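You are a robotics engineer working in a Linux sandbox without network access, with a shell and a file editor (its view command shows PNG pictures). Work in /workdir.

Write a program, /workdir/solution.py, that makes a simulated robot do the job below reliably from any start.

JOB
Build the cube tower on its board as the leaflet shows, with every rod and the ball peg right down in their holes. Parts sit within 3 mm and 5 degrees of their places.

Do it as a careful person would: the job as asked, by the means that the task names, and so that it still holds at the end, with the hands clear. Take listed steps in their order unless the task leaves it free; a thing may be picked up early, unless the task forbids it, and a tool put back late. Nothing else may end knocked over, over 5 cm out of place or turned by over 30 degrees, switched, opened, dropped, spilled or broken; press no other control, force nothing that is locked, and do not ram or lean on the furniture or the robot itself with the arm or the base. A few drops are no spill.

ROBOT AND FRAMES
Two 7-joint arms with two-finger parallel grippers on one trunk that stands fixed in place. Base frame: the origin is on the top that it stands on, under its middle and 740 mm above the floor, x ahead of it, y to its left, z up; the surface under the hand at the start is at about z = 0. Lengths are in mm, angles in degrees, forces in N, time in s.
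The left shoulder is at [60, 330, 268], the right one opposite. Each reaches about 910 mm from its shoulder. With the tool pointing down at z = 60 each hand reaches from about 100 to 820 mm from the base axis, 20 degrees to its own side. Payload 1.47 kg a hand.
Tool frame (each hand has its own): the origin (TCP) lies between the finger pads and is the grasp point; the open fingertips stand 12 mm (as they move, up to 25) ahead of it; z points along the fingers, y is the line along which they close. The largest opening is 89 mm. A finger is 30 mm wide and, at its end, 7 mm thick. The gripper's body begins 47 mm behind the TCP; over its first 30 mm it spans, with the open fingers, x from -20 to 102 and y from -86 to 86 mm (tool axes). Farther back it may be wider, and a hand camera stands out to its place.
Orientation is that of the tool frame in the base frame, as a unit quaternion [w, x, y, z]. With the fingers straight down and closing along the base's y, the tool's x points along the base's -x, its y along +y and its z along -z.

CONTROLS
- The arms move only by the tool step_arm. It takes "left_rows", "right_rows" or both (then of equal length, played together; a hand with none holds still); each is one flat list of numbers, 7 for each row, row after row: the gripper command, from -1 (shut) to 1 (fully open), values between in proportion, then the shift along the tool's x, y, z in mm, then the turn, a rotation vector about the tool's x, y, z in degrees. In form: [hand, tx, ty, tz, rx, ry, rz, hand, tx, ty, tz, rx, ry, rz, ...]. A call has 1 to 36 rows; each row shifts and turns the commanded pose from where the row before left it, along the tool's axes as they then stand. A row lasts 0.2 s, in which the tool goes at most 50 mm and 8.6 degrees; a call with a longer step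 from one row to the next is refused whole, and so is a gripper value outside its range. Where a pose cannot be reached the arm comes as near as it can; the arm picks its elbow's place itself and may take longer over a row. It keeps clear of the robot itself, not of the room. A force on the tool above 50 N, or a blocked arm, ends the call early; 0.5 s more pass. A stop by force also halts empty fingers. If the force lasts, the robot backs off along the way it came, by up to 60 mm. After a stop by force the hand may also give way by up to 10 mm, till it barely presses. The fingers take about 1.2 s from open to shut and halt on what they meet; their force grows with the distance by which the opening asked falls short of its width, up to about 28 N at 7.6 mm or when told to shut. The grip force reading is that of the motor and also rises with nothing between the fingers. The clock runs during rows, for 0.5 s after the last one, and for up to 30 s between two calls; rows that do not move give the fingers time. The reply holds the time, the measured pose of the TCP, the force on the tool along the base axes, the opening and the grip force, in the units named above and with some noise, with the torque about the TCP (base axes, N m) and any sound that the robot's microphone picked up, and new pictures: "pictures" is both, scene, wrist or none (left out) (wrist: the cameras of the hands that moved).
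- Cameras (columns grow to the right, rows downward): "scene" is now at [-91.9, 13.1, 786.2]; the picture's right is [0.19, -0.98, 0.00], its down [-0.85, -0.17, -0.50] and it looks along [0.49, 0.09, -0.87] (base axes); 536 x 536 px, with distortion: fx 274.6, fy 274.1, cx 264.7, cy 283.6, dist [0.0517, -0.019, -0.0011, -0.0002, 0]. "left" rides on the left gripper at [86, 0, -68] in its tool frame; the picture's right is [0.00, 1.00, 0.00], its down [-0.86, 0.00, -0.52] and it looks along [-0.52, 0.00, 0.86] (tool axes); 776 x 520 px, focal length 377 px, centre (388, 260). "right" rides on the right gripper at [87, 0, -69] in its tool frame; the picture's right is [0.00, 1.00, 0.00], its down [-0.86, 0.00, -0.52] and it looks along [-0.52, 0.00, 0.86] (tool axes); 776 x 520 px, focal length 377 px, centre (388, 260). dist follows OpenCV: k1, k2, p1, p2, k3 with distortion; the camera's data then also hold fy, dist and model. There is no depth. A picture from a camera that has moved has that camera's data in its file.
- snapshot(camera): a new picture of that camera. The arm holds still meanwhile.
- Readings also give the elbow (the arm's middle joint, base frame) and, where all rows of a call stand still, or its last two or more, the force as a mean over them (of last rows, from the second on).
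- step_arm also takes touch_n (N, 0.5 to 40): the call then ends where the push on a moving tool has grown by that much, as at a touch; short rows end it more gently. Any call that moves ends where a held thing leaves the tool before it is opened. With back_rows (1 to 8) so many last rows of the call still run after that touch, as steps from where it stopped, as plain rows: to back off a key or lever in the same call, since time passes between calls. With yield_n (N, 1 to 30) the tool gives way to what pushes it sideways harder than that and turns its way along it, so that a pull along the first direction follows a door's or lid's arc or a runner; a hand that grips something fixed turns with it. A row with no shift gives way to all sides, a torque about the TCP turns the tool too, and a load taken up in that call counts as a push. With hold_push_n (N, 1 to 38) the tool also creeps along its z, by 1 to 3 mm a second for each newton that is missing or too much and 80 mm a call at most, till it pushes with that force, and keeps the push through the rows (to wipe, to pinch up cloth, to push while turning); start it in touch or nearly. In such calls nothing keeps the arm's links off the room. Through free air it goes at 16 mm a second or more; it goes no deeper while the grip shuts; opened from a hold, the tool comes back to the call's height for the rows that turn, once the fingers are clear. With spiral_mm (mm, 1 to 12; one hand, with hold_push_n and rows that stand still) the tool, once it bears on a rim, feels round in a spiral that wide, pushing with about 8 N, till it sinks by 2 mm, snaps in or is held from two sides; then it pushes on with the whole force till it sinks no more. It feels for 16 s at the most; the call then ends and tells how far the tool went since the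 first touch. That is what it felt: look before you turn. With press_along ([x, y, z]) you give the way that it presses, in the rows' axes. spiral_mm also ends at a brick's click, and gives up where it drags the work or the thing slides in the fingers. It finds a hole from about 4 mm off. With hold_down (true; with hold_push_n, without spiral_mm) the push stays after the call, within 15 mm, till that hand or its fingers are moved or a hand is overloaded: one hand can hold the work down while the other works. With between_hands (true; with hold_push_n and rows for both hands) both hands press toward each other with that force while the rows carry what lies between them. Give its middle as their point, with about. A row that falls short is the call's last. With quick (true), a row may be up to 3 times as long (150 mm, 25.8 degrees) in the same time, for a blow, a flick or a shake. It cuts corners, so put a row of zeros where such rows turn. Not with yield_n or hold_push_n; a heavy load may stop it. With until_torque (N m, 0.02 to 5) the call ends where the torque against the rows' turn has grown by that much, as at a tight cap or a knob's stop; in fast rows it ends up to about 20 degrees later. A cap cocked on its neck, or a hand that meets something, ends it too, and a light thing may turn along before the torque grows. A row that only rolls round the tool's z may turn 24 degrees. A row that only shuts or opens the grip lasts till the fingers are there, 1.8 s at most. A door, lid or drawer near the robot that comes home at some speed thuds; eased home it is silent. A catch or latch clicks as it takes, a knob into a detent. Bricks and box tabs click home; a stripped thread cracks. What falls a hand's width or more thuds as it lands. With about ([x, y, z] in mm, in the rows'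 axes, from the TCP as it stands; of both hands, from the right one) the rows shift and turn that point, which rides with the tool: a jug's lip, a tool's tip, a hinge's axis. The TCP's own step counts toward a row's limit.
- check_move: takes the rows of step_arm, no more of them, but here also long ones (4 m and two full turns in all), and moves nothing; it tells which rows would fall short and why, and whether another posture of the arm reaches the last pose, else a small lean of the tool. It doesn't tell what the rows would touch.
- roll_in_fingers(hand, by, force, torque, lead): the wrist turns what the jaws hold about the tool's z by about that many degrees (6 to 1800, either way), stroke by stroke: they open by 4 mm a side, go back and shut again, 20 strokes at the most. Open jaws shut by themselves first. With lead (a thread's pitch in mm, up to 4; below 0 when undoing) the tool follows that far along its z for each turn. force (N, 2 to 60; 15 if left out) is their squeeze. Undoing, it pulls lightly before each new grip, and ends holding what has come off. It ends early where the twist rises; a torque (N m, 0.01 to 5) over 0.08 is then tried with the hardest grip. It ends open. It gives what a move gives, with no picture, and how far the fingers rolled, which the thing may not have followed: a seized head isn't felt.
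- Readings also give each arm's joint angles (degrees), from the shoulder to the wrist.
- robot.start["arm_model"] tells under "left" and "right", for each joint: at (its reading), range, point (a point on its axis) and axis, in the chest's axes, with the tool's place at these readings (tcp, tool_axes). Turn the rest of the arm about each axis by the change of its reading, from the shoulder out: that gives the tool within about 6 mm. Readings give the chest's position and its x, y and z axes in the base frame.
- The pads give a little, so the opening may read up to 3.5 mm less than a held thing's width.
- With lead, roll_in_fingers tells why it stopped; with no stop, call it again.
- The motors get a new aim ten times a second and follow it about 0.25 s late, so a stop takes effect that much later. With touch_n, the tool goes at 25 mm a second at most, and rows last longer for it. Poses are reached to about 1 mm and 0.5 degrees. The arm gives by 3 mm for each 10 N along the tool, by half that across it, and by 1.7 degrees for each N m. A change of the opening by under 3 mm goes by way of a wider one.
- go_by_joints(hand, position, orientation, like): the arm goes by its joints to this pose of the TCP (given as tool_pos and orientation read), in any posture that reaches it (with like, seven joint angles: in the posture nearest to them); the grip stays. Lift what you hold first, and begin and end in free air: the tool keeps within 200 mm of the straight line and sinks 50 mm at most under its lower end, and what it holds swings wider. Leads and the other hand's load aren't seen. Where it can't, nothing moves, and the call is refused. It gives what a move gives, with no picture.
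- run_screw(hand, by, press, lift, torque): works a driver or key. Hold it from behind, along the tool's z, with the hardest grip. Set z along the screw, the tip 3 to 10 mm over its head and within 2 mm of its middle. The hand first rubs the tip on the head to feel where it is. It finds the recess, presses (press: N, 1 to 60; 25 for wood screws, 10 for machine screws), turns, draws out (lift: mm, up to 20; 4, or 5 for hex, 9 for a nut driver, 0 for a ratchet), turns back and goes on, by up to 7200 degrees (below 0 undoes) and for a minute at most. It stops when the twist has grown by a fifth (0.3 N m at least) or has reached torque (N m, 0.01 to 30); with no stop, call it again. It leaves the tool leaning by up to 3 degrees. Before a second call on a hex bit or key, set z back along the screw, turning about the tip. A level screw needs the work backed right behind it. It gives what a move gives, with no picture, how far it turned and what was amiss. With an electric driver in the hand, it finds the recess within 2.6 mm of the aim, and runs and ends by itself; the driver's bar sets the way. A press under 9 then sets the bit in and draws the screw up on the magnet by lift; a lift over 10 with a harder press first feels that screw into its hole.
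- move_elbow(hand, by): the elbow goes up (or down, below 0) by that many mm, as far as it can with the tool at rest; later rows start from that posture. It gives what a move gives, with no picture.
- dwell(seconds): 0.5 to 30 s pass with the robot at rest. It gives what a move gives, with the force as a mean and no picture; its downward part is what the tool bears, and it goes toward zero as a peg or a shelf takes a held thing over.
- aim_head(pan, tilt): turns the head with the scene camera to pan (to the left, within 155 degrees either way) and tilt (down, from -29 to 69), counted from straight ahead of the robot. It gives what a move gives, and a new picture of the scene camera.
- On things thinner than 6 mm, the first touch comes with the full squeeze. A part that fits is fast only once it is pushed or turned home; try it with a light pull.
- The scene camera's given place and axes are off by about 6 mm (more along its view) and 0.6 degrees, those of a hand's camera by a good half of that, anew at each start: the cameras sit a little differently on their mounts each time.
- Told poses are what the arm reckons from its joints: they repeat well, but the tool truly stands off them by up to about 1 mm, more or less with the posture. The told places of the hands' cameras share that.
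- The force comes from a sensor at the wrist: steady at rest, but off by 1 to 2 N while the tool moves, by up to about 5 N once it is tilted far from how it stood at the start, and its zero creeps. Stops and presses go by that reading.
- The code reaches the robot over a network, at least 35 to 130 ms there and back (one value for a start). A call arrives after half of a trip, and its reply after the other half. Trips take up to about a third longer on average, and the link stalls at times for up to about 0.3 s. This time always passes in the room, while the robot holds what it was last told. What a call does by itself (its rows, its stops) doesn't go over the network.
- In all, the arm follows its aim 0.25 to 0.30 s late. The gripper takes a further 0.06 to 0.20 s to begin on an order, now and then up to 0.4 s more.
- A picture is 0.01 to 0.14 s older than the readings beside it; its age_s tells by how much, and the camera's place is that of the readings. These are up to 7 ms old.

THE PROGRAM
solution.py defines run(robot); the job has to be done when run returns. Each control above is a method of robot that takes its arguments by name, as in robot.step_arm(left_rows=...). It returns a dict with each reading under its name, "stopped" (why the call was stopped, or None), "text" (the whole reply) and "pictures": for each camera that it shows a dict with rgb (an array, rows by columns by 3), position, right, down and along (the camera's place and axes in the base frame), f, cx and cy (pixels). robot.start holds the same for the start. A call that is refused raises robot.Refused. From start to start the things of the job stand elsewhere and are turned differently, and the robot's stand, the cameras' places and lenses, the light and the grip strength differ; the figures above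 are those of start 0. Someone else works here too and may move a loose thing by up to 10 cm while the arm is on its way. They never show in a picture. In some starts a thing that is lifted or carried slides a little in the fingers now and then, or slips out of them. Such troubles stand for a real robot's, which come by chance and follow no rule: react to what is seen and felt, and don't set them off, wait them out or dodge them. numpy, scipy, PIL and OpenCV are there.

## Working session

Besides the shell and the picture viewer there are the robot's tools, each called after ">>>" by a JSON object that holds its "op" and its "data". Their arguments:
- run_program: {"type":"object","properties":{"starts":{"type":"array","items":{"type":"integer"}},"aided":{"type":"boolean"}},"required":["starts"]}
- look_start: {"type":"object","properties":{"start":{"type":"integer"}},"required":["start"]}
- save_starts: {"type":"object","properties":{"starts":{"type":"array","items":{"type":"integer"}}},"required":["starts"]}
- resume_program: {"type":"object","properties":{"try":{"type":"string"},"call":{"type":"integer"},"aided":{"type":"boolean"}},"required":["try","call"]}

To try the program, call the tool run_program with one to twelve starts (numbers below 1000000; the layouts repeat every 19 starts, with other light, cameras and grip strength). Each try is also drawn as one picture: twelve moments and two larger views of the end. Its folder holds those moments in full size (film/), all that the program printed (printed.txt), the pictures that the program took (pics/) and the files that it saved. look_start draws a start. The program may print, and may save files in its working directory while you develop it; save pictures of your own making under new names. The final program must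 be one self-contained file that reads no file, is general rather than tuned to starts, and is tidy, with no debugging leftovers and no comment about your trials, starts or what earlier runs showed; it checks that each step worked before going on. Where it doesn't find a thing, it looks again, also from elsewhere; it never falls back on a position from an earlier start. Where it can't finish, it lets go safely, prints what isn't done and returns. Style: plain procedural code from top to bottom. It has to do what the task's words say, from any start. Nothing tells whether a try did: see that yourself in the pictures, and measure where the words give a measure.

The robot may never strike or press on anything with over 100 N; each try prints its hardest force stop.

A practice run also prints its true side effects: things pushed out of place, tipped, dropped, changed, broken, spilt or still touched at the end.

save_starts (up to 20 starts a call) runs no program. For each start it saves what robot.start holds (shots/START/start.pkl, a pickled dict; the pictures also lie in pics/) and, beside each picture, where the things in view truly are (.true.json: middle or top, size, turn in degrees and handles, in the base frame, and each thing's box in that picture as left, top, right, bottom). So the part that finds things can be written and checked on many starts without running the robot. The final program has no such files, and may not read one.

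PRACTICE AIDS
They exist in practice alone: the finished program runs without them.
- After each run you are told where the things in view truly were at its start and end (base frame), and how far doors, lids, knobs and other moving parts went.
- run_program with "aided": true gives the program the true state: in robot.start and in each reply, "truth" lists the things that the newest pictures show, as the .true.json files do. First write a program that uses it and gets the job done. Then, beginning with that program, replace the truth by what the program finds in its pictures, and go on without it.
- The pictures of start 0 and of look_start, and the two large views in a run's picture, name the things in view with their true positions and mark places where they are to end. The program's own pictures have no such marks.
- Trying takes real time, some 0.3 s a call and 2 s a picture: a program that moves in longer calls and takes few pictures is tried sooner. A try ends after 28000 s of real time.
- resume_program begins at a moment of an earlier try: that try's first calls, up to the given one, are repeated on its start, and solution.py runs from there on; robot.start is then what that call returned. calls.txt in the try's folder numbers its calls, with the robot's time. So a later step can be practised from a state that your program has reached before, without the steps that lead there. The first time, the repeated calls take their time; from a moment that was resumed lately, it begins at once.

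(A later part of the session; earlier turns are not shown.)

```bash
cd /workdir; cat src/10_base.py src/20_room.py src/30_arm.py
```

```text
"""Builds the cube tower of the leaflet on its board, with two arms and their hand cameras.

Lengths are in mm, angles in degrees, forces in N. A pose is a 4 x 4 matrix in the base frame.
"""
from itertools import product
from types import SimpleNamespace

import cv2
import numpy as np
from scipy.optimize import least_squares
from scipy.spatial.transform import Rotation

# ---------------------------------------------------------------- the kit and the leaflet

HANDS = ("left", "right")
SIDE = {"left": 1, "right": -1}
UP = np.array([0.0, 0.0, 1.0])
CORNERS = np.array(list(product((-1, 1), repeat=3)))
CONTRAST = np.array([[0.33, 0.33, 0.33], [1.5, -1.5, 0], [0, 1.5, -1.5]]).T  # light and two hues

BOARD_HALF = np.array([90.0, 90.0, 10.0])
BOARD_HOLES = np.array([(x, y, 10.0) for x in (-50, 0, 50) for y in (-50, 0, 50)])
RACK_HALF = np.array([66.0, 40.0, 10.0])
RACK_HOLES = np.array([(x, y, 10.0) for x in (-44, 0, 44) for y in (-22, 22)])
CUBES = {"cube": [0.0], "brown": [-50.0, 50.0], "red": [-50.0, 0.0, 50.0]}  # along a part's x
CUBE_HALF, ROD_HALF, ROD_RADIUS, BALL_RADIUS, PEG_REACH = 14.0, 24.0, 5.0, 12.0, 30.0
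HOLE_DEPTH, RACK_DEPTH, HOLE_RADIUS, CHAMFER = 11.0, 12.0, 5.2, 1.2
LEAFLET_WIDTH, LEAFLET_HEIGHT, LEAFLET_SLOPE = 420.0, 300.0, 60.0
LEAFLET_COLUMNS, LEAFLET_ROWS = np.linspace(-202, 202, 5), np.linspace(6, 270, 4)  # its grid

# The leaflet's steps: the part, its places (x, y) on the board, the height of its middle (of
# the peg: its ball's) above the table, and the direction of a link.
STEPS = [
    ("rod", [(50, 50), (50, -50), (-50, 50), (-50, -50)], 33.0, 0),
    ("brown", [(50, 0), (-50, 0)], 60.0, 90),
    ("rod", [(50, 50), (50, -50), (-50, 50), (-50, -50)], 87.0, 0),
    ("red", [(0, 50), (0, -50)], 114.0, 0),
    ("rod", [(0, 50), (0, -50)], 141.0, 0),
    ("red", [(0, 0)], 168.0, 90),
    ("rod", [(0, 0)], 195.0, 0),
    ("cube", [(0, 0)], 222.0, 0),
    ("peg", [(0, 0)], 255.0, 0),
]
HOVER = 58.0  # how high over a grasp the hand stops to look
KIT = {"rack": 2, "red": 3, "brown": 2, "cube": 1, "peg": 1, "rod": 11}
WIDTH = {"red": 28.0, "brown": 10.0, "cube": 28.0, "peg": 24.0, "rod": 10.0}  # where it is gripped
NAMES = {"rod": "rod", "brown": "brown link", "red": "red link", "cube": "cube", "peg": "ball peg"}


class Trouble(Exception):
    """A step that did not work and may be tried again."""


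# ---------------------------------------------------------------- geometry

def pose(position=(0, 0, 0), turn=(0, 0, 0)):
    """The pose at this position, turned by this rotation vector."""
    T = np.eye(4)
    T[:3, :3] = Rotation.from_rotvec(np.array(turn, float), degrees=True).as_matrix()
    T[:3, 3] = position
    return T


def inverse(T):
    return np.linalg.inv(T)


def apply(T, points):
    return np.asarray(points, float) @ T[:3, :3].T + T[:3, 3]


def shifted(T, by):
    return pose(by) @ T


def placed(T, position):
    return shifted(T, np.asarray(position) - T[:3, 3])


def turn_between(A, B):
    """The rotation vector, in the base axes, that turns pose A to pose B."""
    turn = B[..., :3, :3] @ np.swapaxes(A[..., :3, :3], -1, -2)
    return Rotation.from_matrix(turn).as_rotvec(degrees=True)


def between(A, B, share):
    """The pose this share of the straight way from A to B."""
    return placed(pose(turn=turn_between(A, B) * share) @ A, A[:3, 3] + (B - A)[:3, 3] * share)


def distance(A, B):
    return np.linalg.norm(A[:3, 3] - B[:3, 3])


def apart(A, B):
    """How unlike two poses are; a degree counts as much as a millimetre."""
    return max(distance(A, B), np.linalg.norm(turn_between(A, B)))


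def heading(vector):
    return np.degrees(np.arctan2(vector[1], vector[0]))


def unit(vectors):
    return vectors / np.maximum(np.linalg.norm(vectors, axis=-1, keepdims=True), 1e-9)


def angle_between(a, b):
    return np.degrees(np.arccos(np.clip(unit(a) @ unit(b), -1, 1)))


def turn_onto(a, b):
    """The rotation vector that turns direction a to direction b the shortest way."""
    return unit(np.cross(a, b)) * angle_between(a, b)


def pointing_down(position, yaw, lean=0.0):
    """A tool pose with the camera's side toward yaw; a lean above 0 lowers the camera."""
    return pose(position, (0, 0, yaw)) @ pose(turn=(180, 0, 0)) @ pose(turn=(0, -lean, 0))


def tilt(tool):
    """How far a tool is from pointing down."""
    return angle_between(tool[:3, 2], -UP)


def facing(tool):
    """The yaw of a tool, once it is swung the shortest way to point down."""
    swung = pose(turn=turn_onto(tool[:3, 2], -UP)) @ tool
    return heading(swung[:3, 0])


def upward(tool):
    """The way off a part that is as nearly upward as the gap between the fingers allows."""
    return unit(UP - tool[2, 1] * tool[:3, 1] - 0.1 * abs(tool[2, 1]) * tool[:3, 2])


def ring(count):
    angles = np.linspace(0, 2 * np.pi, count, endpoint=False)
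    return np.stack([np.cos(angles), np.sin(angles), 0 * angles], 1)


# ---------------------------------------------------------------- shapes, for keeping clear

SHEET = pose((0, 0, 3), (LEAFLET_SLOPE, 0, 0))  # from the middle of the leaflet's front edge


def thing(kind, T, rack=None, **more):
    """A thing at pose T; a rod may stand in a rack, and a part may have fallen and rest askew."""
    return SimpleNamespace(kind=kind, T=T, rack=rack, fallen=False, askew=False, **more)


def block(T, half, rounding=0.0, margin=2.0):
    """An obstacle: a box grown by rounding, which the robot stays off by margin."""
    return T, np.array(half, float), rounding, margin


def blocks_of(item):
    kind, T = item.kind, item.T
    if kind in CUBES:
        bar = block(T, (CUBES[kind][-1], 0, 0), ROD_RADIUS)
        return [block(T @ pose((x, 0, 0)), [CUBE_HALF] * 3) for x in CUBES[kind]] + [bar]
    if kind == "rod":
        return [block(T, (1.5, 1.5, ROD_HALF - 3.5), 3.5)]
    if kind == "peg":
        return [block(T, (0, 0, 0), BALL_RADIUS), block(T @ pose((0, 0, -15)), (0, 0, 10), 5)]
    if kind == "leaflet":
        sheet = T @ SHEET @ pose((0, LEAFLET_HEIGHT / 2, -10))
        return [block(sheet, (LEAFLET_WIDTH / 2, LEAFLET_HEIGHT / 2, 10), margin=6),
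                block(T @ pose((0, 135, 0)), (LEAFLET_WIDTH / 2, 65, 100), margin=6),
                block(T @ pose((0, 690, 0)), (2000, 500, 2000), margin=0)]
    return [block(T, BOARD_HALF if kind == "board" else RACK_HALF, margin=0.5)]


def holes_of(item):
    """Where the upper holes of the board, a rack, a link or the cube are."""
    if item.kind in CUBES:
        return apply(item.T, [(x, 0, np.sign(item.T[2, 2]) * CUBE_HALF) for x in CUBES[item.kind]])
    return apply(item.T, BOARD_HOLES if item.kind == "board" else RACK_HOLES)


def balls_of(kind):
    """Spheres (x, y, z, radius) that hold a part, in its own frame."""
    if kind in CUBES:
        corners = [(x + a, b, c, 10) for x in CUBES[kind] for a, b, c in product((-7, 7), repeat=3)]
        bar = [(x, 0, 0, 7) for x in np.arange(CUBES[kind][0], CUBES[kind][-1], 12.5)]
        return np.array(corners + bar, float)
    if kind == "rod":
        return np.array([(0, 0, z, 6) for z in np.linspace(-20, 20, 6)], float)
    return np.array([(0, 0, 0, 12), (0, 0, -17, 6), (0, 0, -26, 6)], float)


def fingertip(opening):
    """How far the fingertips stand ahead of the TCP."""
    return np.sqrt(55.0 ** 2 - (opening / 2 - 8.0) ** 2) - 30.0


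def finger_balls(opening):
    """Spheres that hold the two fingers, in the tool frame."""
    tip, balls = fingertip(opening), []
    for back, out, radius, xs in ((3.5, 3.7, 3.5, (-11.5, -4, 4, 11.5)), (11, 4, 4, (-11, 0, 11)),
                                  (20, 4.5, 4.5, (-11, 0, 11)), (31, 6.5, 6.5, (-9, 0, 9)),
                                  (43, 8, 8, (-8, 8)), (55, 14, 13, (-6, 6)),
                                  (65, 27, 16, (-5, 5))):
        balls += [(x, s * (opening / 2 + out), tip - back, radius) for x in xs for s in (1, -1)]
    return np.array(balls)


def hand_balls(opening, load=None):
    """Spheres that hold the gripper, its camera and what it carries, in the tool frame."""
    body = [(0, y, -72, 27) for y in (-35, 0, 35)] + [(0, y, -108, 38) for y in (-18, 18)]
    camera = [(x, y, z, 17) for x, z in ((88, -62), (70, -68), (80, -90)) for y in (-11, 11)]
    balls = [finger_balls(opening), body, camera, [(52, 0, -112, 22), (0, 0, -150, 46)]]
    if load is not None:
        own = balls_of(load.kind)
        balls.append(np.c_[apply(load.T, own[:, :3]), own[:, 3]])
    return np.vstack(balls)


# Spheres that hold an arm at zero angles: link, x, y (outward) and z from the shoulder, radius.
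ARM_BALLS = np.array([
    (1, 0, 0, -210, 52), (1, 0, 0, -140, 50), (1, 0, 0, -70, 50), (1, 0, 0, 0, 54),
    (2, 0, -70, 0, 50), (2, 0, -72, 65, 48), (2, 0, -70, 125, 48), (2, 0, 0, 170, 52),
    (3, 15, 0, 230, 50), (3, 52, 0, 293, 54),
    (4, 52, 72, 293, 50), (4, 10, 72, 335, 50), (4, -25, 65, 380, 48), (4, -25, 0, 410, 52),
    (5, -25, 0, 480, 48), (5, -25, 40, 560, 42), (5, -25, 60, 635, 42),
    (6, -25, 0, 635, 45), (6, -101, 0, 635, 50), (6, -101, 0, 690, 47)], float)


def gaps(centres, radii, blocks):
    """For each set of spheres (N, K, 3), the least gap beyond the margin to each block."""
    least = np.empty((len(centres), len(blocks)))
    for k, (T, half, rounding, margin) in enumerate(blocks):
        out = np.abs((centres - T[:3, 3]) @ T[:3, :3]) - half
        spans = np.linalg.norm(np.maximum(out, 0), axis=-1) + np.minimum(out.max(-1), 0)
        least[:, k] = (spans - radii).min(1) - rounding - margin
    return least


def obstacles(job, hand, without=None, other_arm=True, tight=False):
    """The wall, the table, the robot's mast and other arm, and all known things."""
    blocks = [block(pose((0, job.wall + 500, 0)), (3000, 500, 3000), margin=10),
              block(pose((0, 0, -500)), (3000, 3000, 500), margin=0.3),
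              block(pose(), (0, 0, 60), 58, margin=6), block(pose(), (0, 0, 900), 40, margin=6),
              block(pose((35, 0, 230)), (35, 25, 30), margin=6)]
    blocks += [block(pose(arm.shoulder * (1, 1, 0)), (45, 45, 0), 20, margin=4) for arm in job.arm.values()]
    other = HANDS[1 - HANDS.index(hand)]
    centres, radii, links = robot_balls(job.arm[other], joints(job, other)[None], 89.0)
    blocks += [block(pose(centre), (0, 0, 0), radius, margin=28)
               for centre, radius, link in zip(centres[0], radii, links)
               if radius > 15 and (other_arm or link == 1)]
    for item in job.things + job.built:
        if item is not without:
            blocks += [(*one[:3], 0.0) if tight else one for one in blocks_of(item)]
    return blocks + job.unseen


def hand_gaps(poses, opening, blocks, load=None):
    """For each tool pose, the least gap between the hand and each block."""
    balls = hand_balls(opening, load)
    centres = balls[:, :3] @ np.swapaxes(poses[:, :3, :3], 1, 2) + poses[:, None, :3, 3]
    return gaps(centres, balls[:, 3], blocks)


# ---------------------------------------------------------------- the arm's joints

def new_arm(start, hand):
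    """An arm's joint axes, tool pose and spheres at zero angles, and its running state."""
    model = start["arm_model"][hand]
    chest = np.array(start["chest position"], float)
    tool = pose(chest + model["tcp"])
    tool[:3, :3] = Rotation.from_matrix(np.transpose(model["tool_axes"])).as_matrix()
    arm = SimpleNamespace(axes=unit(np.array(model["axis"], float)), tool=tool,
                          points=chest + model["point"], limits=np.array(model["range"], float))
    links = link_poses(arm, -np.array([model["at"]], float))[0]
    arm.axes = np.array([links[k, :3, :3] @ arm.axes[k] for k in range(7)])
    arm.points = np.array([apply(links[k], arm.points[k]) for k in range(7)])
    arm.tool = links[7] @ tool
    arm.shoulder = arm.points[0]
    arm.balls = arm.shoulder + ARM_BALLS[:, 1:4] * (1, SIDE[hand], 1)
    arm.aim = read_pose(start, hand)
    arm.opening, arm.load, arm.avoided = 89.0, None, []
    arm.mount = inverse(arm.aim) @ told_camera(start["pictures"][hand])
    arm.camera_fix = np.eye(4)
    return arm


def link_poses(arm, q):
    """How each of the eight links is displaced at these joint angles (N, 7)."""
    links = np.tile(np.eye(4), (len(q), 8, 1, 1))
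    for k in range(7):
        step = np.tile(np.eye(4), (len(q), 1, 1))
        step[:, :3, :3] = Rotation.from_rotvec(q[:, k, None] * arm.axes[k], degrees=True).as_matrix()
        step[:, :3, 3] = arm.points[k] - step[:, :3, :3] @ arm.points[k]
        links[:, k + 1] = links[:, k] @ step
    return links


def forward(arm, q):
    """Tool poses and Jacobians (per radian; a radian of turn counts as 150 mm)."""
    links = link_poses(arm, q)
    tools = links[:, 7] @ arm.tool
    axes = np.einsum("nkij,kj->nki", links[:, :7, :3, :3], arm.axes)
    points = np.einsum("nkij,kj->nki", links[:, :7, :3, :3], arm.points) + links[:, :7, :3, 3]
    sweep = np.cross(axes, tools[:, None, :3, 3] - points)
    return tools, np.swapaxes(np.concatenate([sweep, 150 * axes], 2), 1, 2)


def follow(arm, q, goal, free=1.0):
    """Where the joints go, by least motion, as the tool moves to goal; and whether it arrives."""
    q = np.array(q, float)
    for _ in range(60):
        tools, J = forward(arm, q)
        miss = np.c_[goal[:3, 3] - tools[:, :3, 3], 150 * np.radians(turn_between(tools, goal))]
        arrived = np.linalg.norm(miss, axis=1) < 0.1
        if arrived.all():
            break
        J = J * free
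        Jt = np.swapaxes(J, 1, 2)
        step = np.degrees(Jt @ np.linalg.solve(J @ Jt + 4 * np.eye(6), miss[..., None]))[..., 0]
        q += step * np.minimum(1, 10 / (np.abs(step).max(1, keepdims=True) + 1e-9))
    return q, arrived


def postures(arm, goal):
    """Joint angles that reach goal: elbow up, and swung by steps to either side."""
    wrist = apply(goal, (0, 0, -245))
    bearing = heading(wrist - arm.shoulder)
    q = np.array([[bearing * arm.axes[0, 2], -10, 0, 130, 0, 60, 0]])
    upright = forward(arm, q)[0][0]
    q[0, 6] = turn_between(upright, pointing_down((0, 0, 0), facing(goal)))[2]
    q[0, 6] *= -arm.axes[6, 2]
    q, arrived = follow(arm, q, goal, free=np.array([1, 1, 0.05, 1, 1, 1, 1]))
    if not arrived[0]:
        return np.empty((0, 7))
    found = [q]
    q = np.repeat(q, 2, 0)
    way = np.linalg.svd(forward(arm, q)[1])[2][0, -1] * np.array([[1], [-1]])
    for _ in range(6):
        q, arrived = follow(arm, q + 24 * way, goal)
        found.append(q[arrived])
        slack = np.linalg.svd(forward(arm, q)[1])[2][:, -1]
        way = slack * np.sign((slack * way).sum(1, keepdims=True))
    found = np.vstack(found)
    found[:, ::2] = (found[:, ::2] + 180) % 360 - 180
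    return found


def robot_balls(arm, q, opening, load=None):
    """Centres (N, K, 3), radii and link numbers of the spheres of an arm and its hand."""
    hand = hand_balls(opening, load)
    points = np.vstack([arm.balls, apply(arm.tool, hand[:, :3])])
    number = np.r_[ARM_BALLS[:, 0], np.full(len(hand), 7)].astype(int)
    links = link_poses(arm, q)[:, number]
    centres = np.einsum("nkij,kj->nki", links[..., :3, :3], points) + links[..., :3, 3]
    return centres, np.r_[ARM_BALLS[:, 4], hand[:, 3]], number


def arm_gaps(arm, q, opening, blocks):
    """For each posture, the least gap of the arm's links to the room, and of the hand to them."""
    centres, radii, number = robot_balls(arm, q, opening)
    moving, inner, outer = (number > 1) & (number < 7), number < 3, number > 4
    room = gaps(centres[:, moving], radii[moving], blocks).min(1)
    spans = np.linalg.norm(centres[:, inner, None] - centres[:, None, outer], axis=-1)
    return np.minimum(room, (spans - radii[inner, None] - radii[outer]).min((1, 2)) - 8)


def joint_room(arm, q):
    """How far each posture is from a joint's end, or from a straight wrist or elbow."""
    ends = np.minimum(q - arm.limits[:, 0], arm.limits[:, 1] - q).min(1)
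    return np.minimum.reduce([ends - 2, np.abs(q[:, 5]) - 8, q[:, 3] - 35])


def line(start, goal, spacing=20.0):
    """Poses along the straight way from start to goal, both included."""
    length = max(distance(start, goal), 3 * np.linalg.norm(turn_between(start, goal)))
    return [between(start, goal, s) for s in np.linspace(0, 1, int(length / spacing) + 2)]


def trace(arm, q, poses, opening, blocks):
    """Postures q carried along poses: where they end, and how much room they had on the way."""
    steps, arrived = [], np.ones(len(q), bool)
    for T in poses:
        q, there = follow(arm, q, T)
        steps.append(q)
        arrived &= there
    steps = np.vstack(steps)
    room = np.minimum(arm_gaps(arm, steps, opening, blocks), 2 * joint_room(arm, steps))
    return q, np.where(arrived, room.reshape(len(poses), -1).min(0), -1e3)


def best_posture(job, hand, poses, opening, blocks):
    """The roomiest joint angles at the first pose from which the arm can follow the others."""
    arm = job.arm[hand]
    q = postures(arm, poses[0])
    q = q[joint_room(arm, q) > 0]
    if not len(q):
        return None, np.inf
    room = trace(arm, q, poses, opening, blocks)[1]
    cost = np.maximum(0, 30 - room) + 0.05 * (np.abs(q[:, 2]) + np.abs(q[:, 4]))
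    for avoided in arm.avoided:
        cost += 30 * (np.abs(q - avoided).max(1) < 25)
    cost[room <= 0] = np.inf
    k = cost.argmin()
    return (q[k], cost[k]) if np.isfinite(cost[k]) else (None, np.inf)


def swing_room(arm, start, end, blocks):
    """The least gap on the way by the joints between two postures."""
    share = np.linspace(0, 1, int(np.abs(end - start).max() / 2.5) + 3)[:, None]
    q = start + (end - start) * share
    tools = forward(arm, q)[0]
    places = tools[:, :3, 3]
    bulge = np.linalg.norm(places - places[0] - share * (places[-1] - places[0]), axis=1).max()
    sag = min(places[0, 2], places[-1, 2]) - places[:, 2].min()
    hand = hand_gaps(tools, arm.opening, blocks, arm.load)
    spare = (hand - np.minimum(hand[[0, -1]].min(0) - 1, 12)).min()
    return min(spare, arm_gaps(arm, q, arm.opening, blocks).min(), 170 - bulge, 40 - sag)


def way_up(arm, start, posture, height, blocks):
    """A free straight way up to this height, slanting if need be: the pose and posture at its top."""
    rise = max(0, height - start[2, 3])
    near = hand_gaps(start[None], arm.opening, blocks, arm.load)[0]
    room_now = trace(arm, posture[None], [start], arm.opening, blocks)[1][0]
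    for slant in np.vstack([0 * UP, 0.5 * ring(8)])[:9 if rise > 30 else 1]:
        poses = line(start, shifted(start, rise * (UP + slant)))
        room = hand_gaps(np.array(poses), arm.opening, blocks, arm.load)
        if (room >= np.minimum(near - 1, 0)).all() and room[-1, 1:].min() >= 8:
            top, arm_room = trace(arm, posture[None], poses, arm.opening, blocks)
            if arm_room[0] >= min(0, room_now - 2):
                return SimpleNamespace(T=poses[-1], posture=top[0], room=min(0, arm_room[0]))
    return None


def plan_way(job, hand, goal, posture):
    """A way to goal: up as far as needed, across by the joints, and down; or None."""
    arm, blocks = job.arm[hand], obstacles(job, hand)
    random, tops, ends = np.random.default_rng(0), [], []
    for height in max(arm.aim[2, 3], goal[2, 3]) + np.array([-400, -60, 0, 25, 55, 90, 140, 200]):
        top = way_up(arm, arm.aim, joints(job, hand), height, blocks)
        end = way_up(arm, goal, posture, height, blocks)
        if top and end and swing_room(arm, top.posture, end.posture, blocks) >= top.room - 2:
            return top.T, [end.posture]
        tops += [top] * bool(top)
        ends += [end] * bool(end)
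    for spread, _ in product((8, 16, 30) if tops and ends else (), range(80)):
        top, end = (found[-1 - random.integers(min(len(found), 4))] for found in (tops, ends))
        via = (top.posture + end.posture) / 2 + random.normal(0, spread, 7)
        if joint_room(arm, via[None])[0] > 0 and swing_room(arm, top.posture, via, blocks) >= top.room - 2 \
                and swing_room(arm, via, end.posture, blocks) >= -2:
            return top.T, [via, end.posture]
    return None
```

```bash
cd /workdir; cat src/40_move.py src/50_view.py src/52_edges.py
```

```text
# ---------------------------------------------------------------- moving

def read_pose(reading, hand):
    w, x, y, z = reading[hand + "_orientation"]
    return pose(reading[hand + "_tool_pos"], Rotation.from_quat([x, y, z, w]).as_rotvec(degrees=True))


def tool_pose(job, hand):
    return read_pose(job.reading, hand)


def joints(job, hand):
    return np.array(job.reading[hand + "_joint angles"], float)


def opening_now(job, hand):
    return job.reading[hand + "_opening"]


def force(job, hand):
    return np.array(job.reading[hand + "_force"], float)


def after_move(job, hand, start, goal):
    """Keeps track of the commanded pose. True if a touch ended the move; other stops raise."""
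    arm, reached = job.arm[hand], tool_pose(job, hand)
    stop = job.reading["stopped"] or ""
    if arm.load is not None and opening_now(job, hand) < arm.load.width - 5:
        stop = "the %s slipped out of the fingers" % NAMES[arm.load.kind]
        arm.load, job.lost_at = None, reached[:3, 3]
    if "as much as was asked" in stop:
        way = goal[:3, 3] - start[:3, 3]
        arm.aim = between(start, goal, (reached[:3, 3] - start[:3, 3]) @ way / (way @ way))
        return True
    if stop or any("out of reach" in key for key in job.reading):
        arm.aim = reached
        raise Trouble(stop or "the %s arm fell short" % hand)
    arm.aim = goal
    return False


def move_through(job, hand, poses, **options):
    """Moves through these poses, a row for each. True if a touch ended the move early."""
    arm = job.arm[hand]
    poses = [arm.aim] + poses + poses[-1:]
    for first in range(0, len(poses) - 1, 36):
        piece = poses[first:first + 37]
        rows = []
        for here, there in zip(piece, piece[1:]):
            step = inverse(here) @ there
            rows += [arm.opening / 44.5 - 1, *step[:3, 3], *turn_between(np.eye(4), step)]
        job.reading = job.robot.step_arm(**{hand + "_rows": [float(v) for v in rows]}, **options)
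        if after_move(job, hand, piece[0], piece[-1]):
            return True
    return False


def glide(job, hand, goal, pace=25.0, **options):
    """Moves straight to goal, by pace mm a row. True if a touch ended the move early."""
    start = job.arm[hand].aim
    rows = max(distance(start, goal) / pace, np.linalg.norm(turn_between(start, goal)) / 7, 1)
    shares = np.linspace(0, 1, int(np.ceil(rows)) + 1)[1:]
    return move_through(job, hand, [between(start, goal, share) for share in shares], **options)


def set_grip(job, hand, opening):
    arm = job.arm[hand]
    if opening != arm.opening:
        arm.opening = opening
        glide(job, hand, arm.aim)


def swing(job, hand, posture):
    """Goes by the joints to this posture."""
    arm = job.arm[hand]
    goal = forward(arm, posture[None])[0][0]
    x, y, z, w = Rotation.from_matrix(goal[:3, :3]).as_quat()
    try:
        job.reading = job.robot.go_by_joints(
            hand=hand, position=goal[:3, 3].tolist(), like=posture.tolist(),
            orientation=[float(v) for v in (w, x, y, z)])
    except job.robot.Refused as refusal:
        raise Trouble(str(refusal))
    after_move(job, hand, arm.aim, goal)


def travel(job, hand, goal, posture):
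    """Takes the hand round all obstacles to goal, where it stands in this posture."""
    arm = job.arm[hand]
    way = plan_way(job, hand, goal, posture)
    if way is None:
        raise Trouble("no free way for the %s hand" % hand)
    top, stops = way
    if distance(arm.aim, top) > 1:
        glide(job, hand, top)
    for stop in stops:
        swing(job, hand, stop)
    if distance(arm.aim, goal) > 0.5:
        glide(job, hand, goal)


def go_to_any(job, hand, goals):
    """Takes the hand to an early one of these poses where it has room. False if it gets to none."""
    arm, load, blocks = job.arm[hand], job.arm[hand].load, obstacles(job, hand)
    room = hand_gaps(np.array(goals), arm.opening, blocks, load).min(1)
    choices = []
    for rank in np.flatnonzero(room >= 10)[:12]:
        posture, cost = best_posture(job, hand, [goals[rank]], arm.opening, blocks)
        if posture is not None:
            choices.append((cost + 3 * rank, goals[rank], posture))
    for _, goal, posture in sorted(choices, key=lambda choice: choice[0])[:6]:
        try:
            travel(job, hand, goal, posture)
            return True
        except Trouble as trouble:
            print("Trying another way:", trouble)
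            if arm.load is not load:
                raise
    return False


def park(job, hand):
    """Puts a hand high on its own side, out of the other's way."""
    side = SIDE[hand]
    y = side * 290 if job.board is None else min(job.board.T[1, 3] + side * 430, job.wall - 170)
    goals = [pointing_down((x, y - side * inward, 340), yaw)
             for inward in (0, 50) for x in (350, 420) for yaw in (0, -side * 60)]
    if min(distance(job.arm[hand].aim, goal) for goal in goals) > 5:
        if not go_to_any(job, hand, goals):
            raise Trouble("the %s hand cannot get out of the way" % hand)


def take_turn(job, hand):
    """Clears the table for this hand."""
    if job.busy != hand:
        park(job, HANDS[1 - HANDS.index(hand)])
        job.busy = hand


# ---------------------------------------------------------------- pictures

def told_camera(picture):
    T = pose(picture["position"])
    axes = np.transpose([picture["right"], picture["down"], picture["along"]])
    T[:3, :3] = Rotation.from_matrix(axes).as_matrix()
    return T


def table_colour(rgb):
    """The colour of the table, as the common tone of the light, nearly grey pixels."""
    logs = np.log(rgb[::4, ::4].reshape(-1, 3) + 6.0)
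    grey = logs[(np.abs(logs[:, 0] - logs[:, 1]) < 0.25) & (logs[:, 1] - logs[:, 2] < 0.3)]
    grey = grey if len(grey) > 100 else logs
    return np.exp(np.median(grey[grey[:, 1] >= np.percentile(grey[:, 1], 40)], 0))


def new_view(picture, fix=np.eye(4), tool=None, opening=None):
    """A picture with its camera, its colours relative to the table's, and the fingers' cover."""
    rgb = cv2.GaussianBlur(picture["rgb"].astype(np.float32), (0, 0), 0.6)
    view = SimpleNamespace(
        told=told_camera(picture), tool=tool,
        rgb=((rgb + 6) / table_colour(rgb)).astype(np.float32),
        focal=np.array([picture["f"], picture.get("fy", picture["f"])]),
        centre=np.array([picture["cx"], picture["cy"]]) - 0.5, lens=picture.get("dist"))
    view.T = view.told @ fix
    view.raw, view.opening = picture, opening  # dbg
    view.clear = np.ones(rgb.shape[:2], np.float32)
    if tool is not None:
        for fingers in finger_balls(opening).reshape(-1, 2, 4).transpose(1, 0, 2):
            levels = np.unique(fingers[:, 2])
            for low, high in zip(levels, levels[1:]):
                balls = fingers[(fingers[:, 2] >= low) & (fingers[:, 2] <= high)]
                corners = balls[:, None, :3] + balls[:, None, 3:] * CORNERS
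                cover(view.clear, project(view, apply(tool, corners.reshape(-1, 3))), 0)
    return view


def cover(mask, pixels, value):
    """Paints the convex hull of these pixels."""
    hull = cv2.convexHull(np.clip(pixels, -4000, 4000).astype(np.float32))
    cv2.fillConvexPoly(mask, np.int32(hull * 8), value, shift=3)


def project(view, points):
    local = (np.asarray(points, float) - view.T[:3, 3]) @ view.T[:3, :3]
    flat = local[..., :2] / np.maximum(local[..., 2:], 1.0)
    if view.lens is not None:
        k1, k2, p1, p2, k3 = view.lens
        x, y = flat[..., 0], flat[..., 1]
        r = np.minimum(x * x + y * y, 2.5)
        gain = 1 + r * (k1 + r * (k2 + r * k3))
        flat = np.stack([x * gain + 2 * p1 * x * y + p2 * (r + 2 * x * x),
                         y * gain + 2 * p2 * x * y + p1 * (r + 2 * y * y)], -1)
    return flat * view.focal + view.centre


def on_plane(view, pixels, height):
    """Where the rays through these pixels of a hand camera meet the plane at this height."""
    flat = (np.asarray(pixels, float) - view.centre) / view.focal
    rays = np.concatenate([flat, np.ones_like(flat[..., :1])], -1) @ view.T[:3, :3].T
    return view.T[:3, 3] + rays * (height - view.T[2, 3]) / np.minimum(rays[..., 2:], -0.05)


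def sample(image, pixels, outside=0.0):
    """The image's values at these pixels (any shape by 2)."""
    flat = np.asarray(pixels, np.float32).reshape(-1, 2)
    padded = np.zeros((len(flat) // 1024 + 1, 1024, 2), np.float32)
    padded.reshape(-1, 2)[:len(flat)] = np.clip(flat, -9999, 9999)
    values = cv2.remap(image, padded, None, cv2.INTER_LINEAR, borderValue=[outside] * 3)
    depth = image.shape[2:]
    return values.reshape(-1, *depth)[:len(flat)].reshape(pixels.shape[:-1] + depth)


def plane_grid(xs, ys, height):
    return np.stack(np.meshgrid(xs, ys, [height], indexing="ij"), -1)[:, :, 0]


def above(values, level, width):
    """A soft test: 0 well below level, 1 well above."""
    return np.clip((values - level) / width + 0.5, 0, 1)


def looks(view, name):
    """How much each pixel looks like wood, red, brown, yellow, a hole or a line: from 0 to 1."""
    if not hasattr(view, "looks"):
        logs = np.log(cv2.GaussianBlur(view.rgb, (0, 0), 0.7))
        warm, golden, light = logs[..., 0] - logs[..., 1], logs[..., 1] - logs[..., 2], logs[..., 1]
        red = above(warm - 0.5 * golden, 0.33, 0.1) * above(warm, 1.3 * golden, 0.1)
        brown = above(-light, 0.75, 0.2) * above(warm, 0.08, 0.06) * above(warm, golden - 0.05, 0.06)
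        groove = cv2.morphologyEx(view.rgb.mean(2), cv2.MORPH_BLACKHAT, np.ones((5, 5)))
        view.looks = {
            "wood": above(golden, 0.14, 0.08) * above(golden, warm, 0.1) * above(-golden, -0.75, 0.1),
            "yellow": above(golden, 0.75, 0.15) * above(light, -1.3, 0.2),
            "red": red, "brown": brown * (1 - red), "hole": above(-light, 1.0, 0.5),
            "line": above(cv2.dilate(groove, np.ones((3, 3))), 0.06, 0.08)}
    return view.looks["brown" if name == "cube" else name]


def hand_view(job, hand):
    """The newest picture of a hand's camera; takes one unless the last move brought it."""
    arm = job.arm[hand]
    reply = job.reading if hand in job.reading["pictures"] else job.robot.snapshot(camera=hand)
    return new_view(reply["pictures"][hand], arm.camera_fix, tool_pose(job, hand),
                    opening_now(job, hand))


def viewpoint(job, hand, point, reach, yaw, lean):
    """The tool pose that has point at this distance, in the free upper part of the picture."""
    T = pointing_down((0, 0, 0), yaw, lean)
    return shifted(T, np.asarray(point) - apply(T @ job.arm[hand].mount, (0, -0.2 * reach, reach)))


# ---------------------------------------------------------------- fitting shapes to edges

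def tube_edges(start, end, radius, eye, spacing=3.0):
    """The two outlines of a round bar, as points and directions."""
    start, end = np.array(start, float), np.array(end, float)
    points = np.linspace(start, end, max(2, int(np.linalg.norm(end - start) / spacing) + 1))
    along = np.tile(unit(end - start), (len(points), 1))
    out = radius * unit(np.cross(along, eye - points))
    return [(points + out, along), (points - out, along)]


def round_edge(middle, axis, radius, count=16):
    first = unit(np.cross(axis, (0.6, 0.7, 0.2)))
    out = ring(count)[:, :2] @ [first, np.cross(axis, first)]
    return [(middle + radius * out, np.cross(axis, out))]


def far_rim(end, eye):
    """The half that shows of the rim at the far end of a rod along z."""
    [(points, along)] = round_edge(end - CHAMFER * unit(end), UP, ROD_RADIUS - 0.3)
    shown = (points * (1, 1, 0)) @ (eye - end) > 0
    return [(points[shown], along[shown])]


def box_edges(middle, half, eye, rounding=1.0, spacing=4.0):
    """The edges of a box with rounded corners that face the eye."""
    edges, axes, half = [], np.eye(3), np.array(half, float)
    for k, a, b in product(range(3), (-1, 1), (-1, 1)):
        faces = a * axes[k - 1], b * axes[k - 2]
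        corner = middle + (faces[0] + faces[1]) * (half - rounding)
        facing = [face @ (eye - corner) > rounding for face in faces]
        if any(facing):
            ends = corner + np.outer((-1, 1), axes[k]) * (half[k] - 3)
            sides = tube_edges(*ends, rounding, eye, spacing)
            points, along = max(sides, key=lambda side: (side[0][0] - ends[0]) @ sum(faces))
            if all(facing):
                points = np.linspace(*ends, len(points)) + 0.7 * rounding * sum(faces)
            edges.append((points, along))
    return edges


def hole_edges(mouths, eye):
    """The rims of holes, whose mouths lie on faces toward +z or -z, where they face the eye."""
    edges = []
    for mouth in mouths:
        axis = UP * np.sign(mouth[2])
        if unit(eye - mouth) @ axis > 0.45:
            edges += round_edge(mouth - CHAMFER * axis, axis, HOLE_RADIUS)
    return edges


def outline(kind, eye):
    """The edges of a thing that face the eye, all in the thing's own frame."""
    if kind in CUBES:
        places = np.outer(CUBES[kind], (1, 0, 0))
        edges = hole_edges(copies(places, np.outer((-1, 1), UP * CUBE_HALF)), eye)
        for place in places:
            edges += box_edges(place, [CUBE_HALF] * 3, eye)
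        for first, second in zip(places, places[1:]):
            edges += tube_edges(first + (17, 0, 0), second - (17, 0, 0), ROD_RADIUS, eye)
    elif kind == "rod":
        end, close = UP * np.sign(eye[2]) * ROD_HALF, np.linalg.norm(eye) < 190
        rim = ROD_RADIUS - (CHAMFER if close else CHAMFER / 2)  # from afar, the chamfer blurs
        edges = tube_edges(UP * (2 - ROD_HALF), UP * (ROD_HALF - 2), ROD_RADIUS, eye, 7 if close else 4)
        edges += round_edge(end, UP, rim, 28) + far_rim(-end, eye)
    elif kind == "peg":
        share = BALL_RADIUS / np.linalg.norm(eye)
        edges = round_edge(eye * share ** 2, unit(eye), BALL_RADIUS * np.sqrt(1 - share ** 2), 36)
        shaft = tube_edges(-13 * UP, UP * (2 - PEG_REACH), ROD_RADIUS, eye, 1.5)
        for points, along in shaft + far_rim(-UP * PEG_REACH, eye):
            beside = np.linalg.norm(np.cross(points, unit(eye - points)), axis=1) > BALL_RADIUS + 1
            edges.append((points[beside], along[beside]))
    elif kind == "board":
        edges = hole_edges(BOARD_HOLES, eye) + box_edges(np.zeros(3), BOARD_HALF, eye, spacing=12)
    else:
        edges = box_edges(np.zeros(3), RACK_HALF, eye)
    return [np.vstack(column) for column in zip(*edges)]


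def hidden(points, eye, blocks, margin=0.8):
    """Which points lie behind one of these blocks."""
    behind = np.zeros(len(points), bool)
    for T, half, rounding, _ in blocks:
        start, way = (points - T[:3, 3]) @ T[:3, :3], (eye - points) @ T[:3, :3] + 1e-9
        size = np.maximum(half + rounding + margin, 0)
        cuts = np.array([(-size - start) / way, (size - start) / way])
        behind |= np.maximum(cuts.min(0).max(1), 0) < np.minimum(cuts.max(0).min(1), 1)
    return behind


def seek_edges(view, item, reach, blocks=()):
    """For the visible outline of a thing, the strongest edge within reach (mm) across it."""
    eye = view.T[:3, 3]
    points, along = outline(item.kind, apply(inverse(item.T), eye))
    places = apply(item.T, points)
    own = blocks_of(item) if item.kind in CUBES else []
    free = ~(hidden(places, eye, own, -1.6) | hidden(places, eye, blocks))
    pixels = project(view, places)
    shown = free & (sample(view.clear, pixels) > 0.99)
    points, pixels = points[shown], pixels[shown]
    tangents = unit(project(view, apply(item.T, points + along[shown])) - pixels)
    normals = tangents[:, ::-1] * (1, -1)
    scale = view.focal[0] / max(distance(view.T, item.T), 60)
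    width = max(reach * scale, 2.0)
    across = np.arange(-int(2 * width) - 3, int(2 * width) + 4) / 2
    grid = (pixels[:, None, None] + normals[:, None, None] * across[:, None, None]
            + tangents[:, None, None] * np.array([-1, 0, 1])[:, None])
    colours = sample(view.rgb, grid, outside=np.nan).mean(2) @ CONTRAST
    steps = np.nan_to_num(np.linalg.norm(colours[:, 4:] - colours[:, :-4], axis=2))
    steps *= sample(view.clear, grid[:, 2:-2, 1]) > 0.5
    before, here, after = steps[:, :-2], steps[:, 1:-1], steps[:, 2:]
    worth = np.sqrt(here) * (here >= before) * (here > after) / (1 + (across[3:-3] / width) ** 2)
    best = np.arange(len(points)), worth.argmax(1)
    curve = np.minimum(before[best] - 2 * here[best] + after[best], -1e-6)
    offset = across[3:-3][best[1]] + np.clip((before[best] - after[best]) / curve / 4, -0.3, 0.3)
    found = (worth[best] > 0) & (here[best] > 0.035)
    return SimpleNamespace(
        view=view, points=points[found], normals=normals[found], scale=scale, shown=len(points),
        pixels=(pixels + normals * offset[:, None])[found], share=shown.sum() / max(free.sum(), 1))


def misses(edges, T):
    """How many pixels each found edge lies off the outline of the thing at T."""
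    return ((project(edges.view, apply(T, edges.points)) - edges.pixels) * edges.normals).sum(1)


def forgiving(values, scale):
    """Residuals whose squares grow only slowly beyond scale."""
    return np.sign(values) * np.sqrt(np.log1p((values / scale) ** 2))


def refine(item, views, spread, reach=5.0, blocks=(), axes=np.eye(4)):
    """A thing moved onto its edges; spread (3 shifts, 3 turns, along axes) is how far it may be off.

    The result also tells the share of its outline that is in view, and how much of that fits.
    """
    frame = placed(axes, item.T[:3, 3])
    start, spread, change = inverse(frame) @ item.T, np.array(spread, float), np.zeros(6)

    def moved(values):
        return frame @ pose(*np.reshape(values * spread, (2, 3))) @ start

    item = thing(item.kind, item.T)
    for width in (reach, reach / 2, reach / 3, 1.0, 0.8):
        found = [seek_edges(view, item, width, blocks) for view in views]

        def residuals(values):
            return np.concatenate([values] + [forgiving(misses(edges, moved(values)),
                                                        max(0.6, width * edges.scale / 3))
                                              for edges in found])

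        change = least_squares(residuals, change, method="lm", xtol=1e-3, ftol=1e-3).x
        item.T = moved(change)
    item.fitting = sum((np.abs(misses(edges, item.T)) < max(0.8, 0.45 * edges.scale)).sum()
                       for edges in found)
    item.support = item.fitting / max(sum(edges.shown for edges in found), 12)
    item.share = max(edges.share for edges in found)
    return item
```

```bash
cd /workdir; cat src/55_match.py src/57_things.py
```

```text
# ---------------------------------------------------------------- finding patterns

def patch(half_x, half_y, height, hollow=None, spacing=2.0):
    """Points that fill a level rectangle; with hollow, only a border this wide."""
    points = plane_grid(*(np.linspace(-half, half, int(2 * half / spacing) + 1)
                          for half in (half_x, half_y)), height).reshape(-1, 3)
    if hollow is None:
        return points
    return points[(np.abs(points[:, :2]) >= (half_x - hollow, half_y - hollow)).any(1)]


def copies(points, places):
    return (np.asarray(places, float)[:, None] + points).reshape(-1, 3)


def match(views, area, step, yaws, layers):
    """Scores a pattern at each yaw and place in an area (x from, x to, y from, y to).

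    A layer of the pattern is a look, points at one height, and the weight of their mean.
    """
    xs, ys = np.arange(area[0], area[1], step), np.arange(area[2], area[3], step)
    scores = np.zeros((len(yaws), len(xs), len(ys)), np.float32)
    for name, points, weight in layers:
        reach = int(np.linalg.norm(points[:, :2], axis=1).max() / step) + 1
        wider = [axis[0] + step * np.arange(-reach, len(axis) + reach) for axis in (xs, ys)]
        grid, total, count = plane_grid(*wider, points[0, 2]), 0, 1e-3
        for view in views:
            pixels = project(view, grid)
            trust = sample(view.clear, pixels) * unit(view.T[:3, 3] - grid)[..., 2] ** 4
            total, count = total + trust * sample(looks(view, name), pixels), count + trust
        flat = np.float32(total / count)
        for score, yaw in zip(scores, yaws):
            cells = np.round(apply(pose(turn=(0, 0, yaw)), points)[:, :2] / step).astype(int)
            kernel = np.zeros((2 * reach + 1, 2 * reach + 1), np.float32)
            np.add.at(kernel, tuple(cells.T + reach), weight / len(points))
            score += cv2.filter2D(flat, -1, kernel)[reach:-reach, reach:-reach]
    return SimpleNamespace(scores=scores, xs=xs, ys=ys, yaws=yaws)


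def around(point, reach):
    return point[0] - reach, point[0] + reach, point[1] - reach, point[1] + reach


def peaks(found, least, spacing=20.0, most=12):
    """The best places of a match, as (score, pose on the table), best first."""
    best, yaw = found.scores.max(0), found.scores.argmax(0)
    results = []
    while best.max() > least and len(results) < most:
        i, j = np.unravel_index(best.argmax(), best.shape)
        place = pose((found.xs[i], found.ys[j], 0), (0, 0, found.yaws[yaw[i, j]]))
        results.append((float(best[i, j]), place))
        best[np.hypot(found.xs[:, None] - found.xs[i], found.ys - found.ys[j]) < spacing] = -np.inf
    return results


def find_board(view):
    layers = [("wood", patch(85, 85, 20), 1), ("wood", patch(118, 118, 20, hollow=22), -1)]
    for _, T in peaks(match([view], (150, 650, -400, 400), 4, np.arange(-45, 45, 5), layers), 0.6):
        return thing("board", shifted(T, UP * BOARD_HALF[2]))
    return None


def calibrate(board, views):
    """From pictures of the board's holes: the board, and how the camera sits on its mount."""
    holes = BOARD_HOLES + (0, 0, 9)
    layers = [("hole", copies(3 * ring(8), holes), 1), ("hole", copies(9 * ring(12), holes), -1)]
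    yaws = heading(board.T[:3, 0]) + np.arange(-8, 8.1, 1)
    sightings = []
    for view in views:
        view.T = view.told
        for _, T in peaks(match([view], around(board.T[:2, 3], 40), 1, yaws, layers), 0.4, most=1):
            seen = refine(thing("board", shifted(T, UP * 10)), [view], [3, 3, 3, 1, 1, 1], 3)
            if seen.support > 0.6:
                sightings.append(seek_edges(view, seen, 1.0))
                start = shifted(T, UP * 10)
    if len(sightings) < 3:
        return None, None

    def parts(values):
        return pose(3.5 * values[:3], 0.4 * values[3:6]), start @ pose((*values[6:8], 0), (0, 0, values[8]))

    def residuals(values, scale):
        fix, T = parts(values)
        for edges in sightings:
            edges.view.T = edges.view.told @ fix
        return np.concatenate([values[:6] * 4] + [forgiving(misses(edges, T), scale) for edges in sightings])

    values = np.zeros(9)
    for scale in (6.0, 1.0):
        values = least_squares(residuals, values, args=(scale,), method="lm").x
    residuals(values, 1.0)
    fix, T = parts(values)
    calibrate.debug = [np.std(misses(e, T)).round(2) for e in sightings]  # dbg
    return thing("board", T), fix


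def find_leaflet(views, board):
    """The leaflet, by the thin lines of its grid."""
    layers = [("line", patch(202, 0, 0) + apply(SHEET, (0, row, 0)), 0.125) for row in LEAFLET_ROWS]
    for row in np.linspace(20, 256, 8):
        layers.append(("line", apply(SHEET, [(u, row, 0) for u in LEAFLET_COLUMNS]), 0.0625))
    x, y = board.T[:2, 3]
    found = peaks(match(views, (x + 120, x + 400, y - 300, y + 300), 2.5,
                        np.arange(-105, -74.9, 1), layers), 0.3, 30, 2)
    find_leaflet.debug = [(round(s, 2), T[:2, 3].round(), round(heading(T[:3, 0]))) for s, T in found]  # dbg
    return thing("leaflet", found[0][1]) if found else None


def find_wall(views):
    """The y of the dark line where the table meets the wall on the left, or None."""
    ys, found = np.arange(380, 900, 3.0), []
    for view in views:
        pixels = project(view, plane_grid(np.arange(100, 740, 6.0), ys, 0))
        light = np.log(sample(view.rgb, pixels, outside=1.0).mean(2))
        shown = sample(view.clear, pixels) > 0.99
        groove = np.minimum(light[:, :-16], light[:, 16:]) - light[:, 8:-8]
        groove = (np.clip(groove, 0, 0.3) * (shown[:, :-16] & shown[:, 16:])).mean(0)
        found.append((groove.max(), ys[8 + groove.argmax()]))
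    find_wall.debug = found  # dbg
    strength, y = max(found, default=(0, None))
    return y if strength > 0.09 else None


# ---------------------------------------------------------------- finding the loose things

LEVEL = [5, 5, 0.7, 0.01, 0.01, 6]  # how far a thing that rests level may be off


def lacking(job, kind):
    held = [arm.load for arm in job.arm.values() if arm.load is not None]
    return KIT[kind] - sum(item.kind == kind for item in job.things + job.built + held)


def missing(job):
    return sum(lacking(job, kind) for kind in KIT)


def loose(job, kind):
    return [item for item in job.things if item.kind == kind]


def known(items, item):
    return any(other is item for other in items)


def forget(job, item):
    """Drops a thing, and the rods that stood in it, from what is known."""
    job.things = [other for other in job.things if other is not item and other.rack is not item]


def lose(job, item):
    """Forgets a thing that is not as it was thought to be, and notes where to look for it."""
    forget(job, item)
    job.lost_at = item.T[:3, 3]


def setbacks(job, item):
    """How many grasps have gone wrong at a part that lay like this one."""
    return sum(other.kind == item.kind and distance(other.T, item.T) < 8
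               and abs(abs(other.T[2, 2]) - abs(item.T[2, 2])) < 0.3 for other in job.failed)


def mask_leaflet(job, view):
    """Takes the leaflet, whose drawings have the parts' colours, out of a view."""
    for leaflet in loose(job, "leaflet"):
        sheet = patch(LEAFLET_WIDTH / 2, LEAFLET_HEIGHT / 2, 0, spacing=20)
        sheet = apply(leaflet.T @ SHEET, sheet + (0, LEAFLET_HEIGHT / 2, 0))
        ahead = sheet[(sheet - view.T[:3, 3]) @ view.T[:3, 2] > 40]
        if len(ahead) > 2:
            cover(view.clear, project(view, ahead), 0)
    return view


def screens(job, item):
    """What may hide a thing: the things near it, what the hands hold, the arms' feet, the mast."""
    blocks = [block(pose(arm.shoulder * (1, 1, 0)), (0, 0, 260), 48) for arm in job.arm.values()]
    blocks.append(block(pose(), (0, 0, 260), 48))
    held = [thing(arm.load.kind, tool_pose(job, hand) @ arm.load.T)
            for hand, arm in job.arm.items() if arm.load is not None]
    for other in job.things + job.built + held:
        if other is not item and other.kind != "leaflet" and distance(other.T, item.T) < 260 \
                and other.T[2, 3] > item.T[2, 3] - (45 if item.kind in ("rod", "peg") else 3):
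            blocks += blocks_of(other)
    return blocks


def is_new(job, item):
    """Whether a thing would be clear of the table and of all known things, but for their holes."""
    if setbacks(job, item) > 1:
        return False
    if item.kind == "rack":
        points = patch(RACK_HALF[0] - 10, RACK_HALF[1] - 10, 0, spacing=15)
    else:
        points = balls_of(item.kind)[:, :3]
    points = apply(item.T, points)
    if item.kind in ("rod", "peg") and abs(item.T[2, 2]) > 0.9:
        points = points[points[:, 2] > item.T[2, 3] - 6]
    blocks = [one for other in job.things + job.built for one in blocks_of(other)
              if not (item.kind in CUBES and other.kind == "rod" and known(job.built, other))]
    return points[:, 2].min() > 2 and gaps(points[None], 0, blocks).min() > 0


def turn_to_holes(job, item, views):
    """Turns a link's or cube's pose by a quarter if that puts its holes on the faces that have them."""
    def darkness(T):
        values = []
        for view, x, side in product(views, CUBES[item.kind], (-1, 1)):
            mouth = np.array([x, 0, side * CUBE_HALF])
            points = apply(T, mouth + np.vstack([2.5 * ring(12), 10 * ring(12)]))
            eye, pixels = view.T[:3, 3], project(view, points)
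            facing = unit(eye - points[0]) @ T[:3, 2] * side
            blocks = screens(job, item) + blocks_of(thing(item.kind, T))
            if facing > 0.4 and sample(view.clear, pixels).min() > 0.99 \
                    and not hidden(points[:12] + 2 * side * T[:3, 2], eye, blocks).any():
                inner, outer = np.log(np.median(sample(view.rgb, pixels)[:, 0].reshape(2, 12), 1))
                values.append(facing * np.clip(outer - inner - 0.3, -0.3, 0.3))
        return sum(values)

    turns = [(0, 0, 0), (90, 0, 0), (0, 90, 0)][:3 if item.kind == "cube" else 2]
    item.T = max((item.T @ pose(turn=turn) for turn in turns), key=darkness)


def best_fit(job, item, views, reach):
    """A thing refined in the views that show it best: near, whole and from above."""
    def worth(view):
        ray = view.T[:3, 3] - item.T[:3, 3]
        points = apply(item.T, outline(item.kind, apply(inverse(item.T), view.T[:3, 3]))[0][::5])
        return sample(view.clear, project(view, points)).mean() ** 3 * ray[2] ** 2 / (ray @ ray) ** 1.5

    views = sorted(views, key=worth)[-2:]
    spread = [2, 2, 1, 2, 2, 2] if item.askew else LEVEL
    fits = [refine(item, [view], spread, reach, screens(job, item)) for view in views]
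    fit = max(fits, key=lambda fit: fit.support * min(fit.share + 0.2, 1))
    if not item.askew:
        fit.T[2, 3] = item.T[2, 3]
    if item.kind in CUBES:
        turn_to_holes(job, fit, views)
    return fit


def guesses(job, kind, views, area):
    """Rough poses at which the pictures have the colours of such a thing."""
    if kind == "rack":
        layers = [("wood", patch(63, 37, 20, spacing=3), 1),
                  ("wood", patch(80, 54, 10, hollow=9, spacing=3), -0.7)]
        found = peaks(match(views, area, 3, np.arange(0, 180, 6), layers), 0.35, 40, 10)
        return [shifted(T, UP * RACK_HALF[2]) for _, T in found]
    if kind == "peg":
        found = peaks(match(views, area, 2, [0], [("yellow", 7 * ring(10) + 32 * UP, 1)]), 0.3, 25, 4)
        racks = [(rack, hole) for rack in loose(job, "rack") for hole in RACK_HOLES]
        homes = [rack.T @ pose(hole + UP * (PEG_REACH - RACK_DEPTH)) for rack, hole in racks]
        return [next((home for home in homes if distance(home, shifted(T, UP * 38)) < 12),
                     shifted(T, UP * PEG_REACH)) for _, T in found]
    places = np.outer(CUBES[kind], (1, 0, 0))
    layers = [(kind, copies(patch(12, 12, height, hollow=3), places), 0.5) for height in (2, 27)]
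    layers.append((kind, copies(patch(21, 21, 14, hollow=3), places), -0.4))
    yaws = np.arange(0, 90, 10) if kind == "cube" else np.arange(0, 180, 4)
    return [shifted(T, UP * CUBE_HALF) for _, T in peaks(match(views, area, 2.5, yaws, layers), 0.42, 20, 10)]


def find(job, kind, views, area):
    """Adds the things of this kind that the views show in an area and that are not yet known."""
    hopes = [thing(kind, T) for T in guesses(job, kind, views, area)]
    fits = [best_fit(job, item, views, 6) for item in hopes if is_new(job, item)]
    find.debug = [(f.T[:3, 3].round(1), round(heading(f.T[:3, 0]), 1), round(f.support, 2), round(f.share, 2)) for f in fits]  # dbg
    for fit in sorted(fits, key=lambda fit: -fit.support):
        if fit.support > 0.55 and fit.share > 0.6 and is_new(job, fit) and lacking(job, kind):
            job.things.append(fit)


def rod_shows(job, rod, view):
    """Whether a rod stands in its rack's hole; None where the view cannot tell."""
    mouth, top = (apply(rod.T, 2.5 * ring(8) + UP * height) for height in (-13, ROD_HALF))
    both, eye = np.vstack([mouth, top]), view.T[:3, 3]
    above_rack = [item for item in screens(job, rod) if item[0] is not rod.rack.T]
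    if sample(view.clear, project(view, both)).min() < 1 or unit(eye - top[0])[2] < 0.7 \
            or hidden(both + UP, eye, above_rack).any():
        return None
    wood = sample(view.rgb, project(view, apply(rod.T, 14 * ring(16) - 12 * UP)))
    votes = (np.median(sample(view.rgb, project(view, mouth))[:, 1]) > 0.4 * np.median(wood[:, 1]),
             sample(looks(view, "wood"), project(view, top)).mean() < 0.4,
             refine(rod, [view], [0.5, 0.5, 0.5, 1, 1, 0.01], 2, screens(job, rod)).support > 0.38)
    return sum(votes) >= 2


def count_rods(job, rack, views):
    """Brings the rods of a rack up to date with its pose and with what the views show."""
    for index, hole in enumerate(RACK_HOLES):
        listed = [rod for rod in loose(job, "rod") if rod.rack is rack and rod.hole == index]
        rod = listed[0] if listed else thing("rod", None, rack=rack, hole=index)
        rod.T = rack.T @ pose(hole + UP * (ROD_HALF - RACK_DEPTH))
        if any(distance(peg.T, rod.T) < 15 for peg in loose(job, "peg")):
            forget(job, rod)
        elif listed or lacking(job, "rod") and is_new(job, rod):
            nearest = sorted(views, key=lambda view: distance(view.T, rod.T))
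            answers = (rod_shows(job, rod, view) for view in nearest)
            there = next((answer for answer in answers if answer is not None), None)
            if there and not listed:
                job.things.append(rod)
            elif listed and there is not None and not there:
                lose(job, rod)


def take_stock(job, views, area, kinds=("rack", "red", "brown", "cube", "peg")):
    """Looks in these views for all that is lacking and stands as it was laid out."""
    for kind in kinds:
        if lacking(job, kind):
            find(job, kind, views, area)
    for rack in loose(job, "rack"):
        count_rods(job, rack, views)


def check_things(job, views, point):
    """Measures anew the things round point, and forgets those that are no longer there."""
    for item in list(job.things):
        if item.kind in KIT and item.rack is None and np.linalg.norm(item.T[:2, 3] - point[:2]) < 170:
            fit = best_fit(job, item, views, 4)
            if fit.share > 0.35 and fit.support > 0.55:
                item.T = fit.T
            elif fit.share > 0.6 and fit.support < (0.3 if item.kind == "rod" else 0.4):
                lose(job, item)


def update(job, view, point):
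    """Checks the things round point against a close view, and finds again those that have moved."""
    check_things(job, [view], point)
    take_stock(job, [view], around(point, 220))
```

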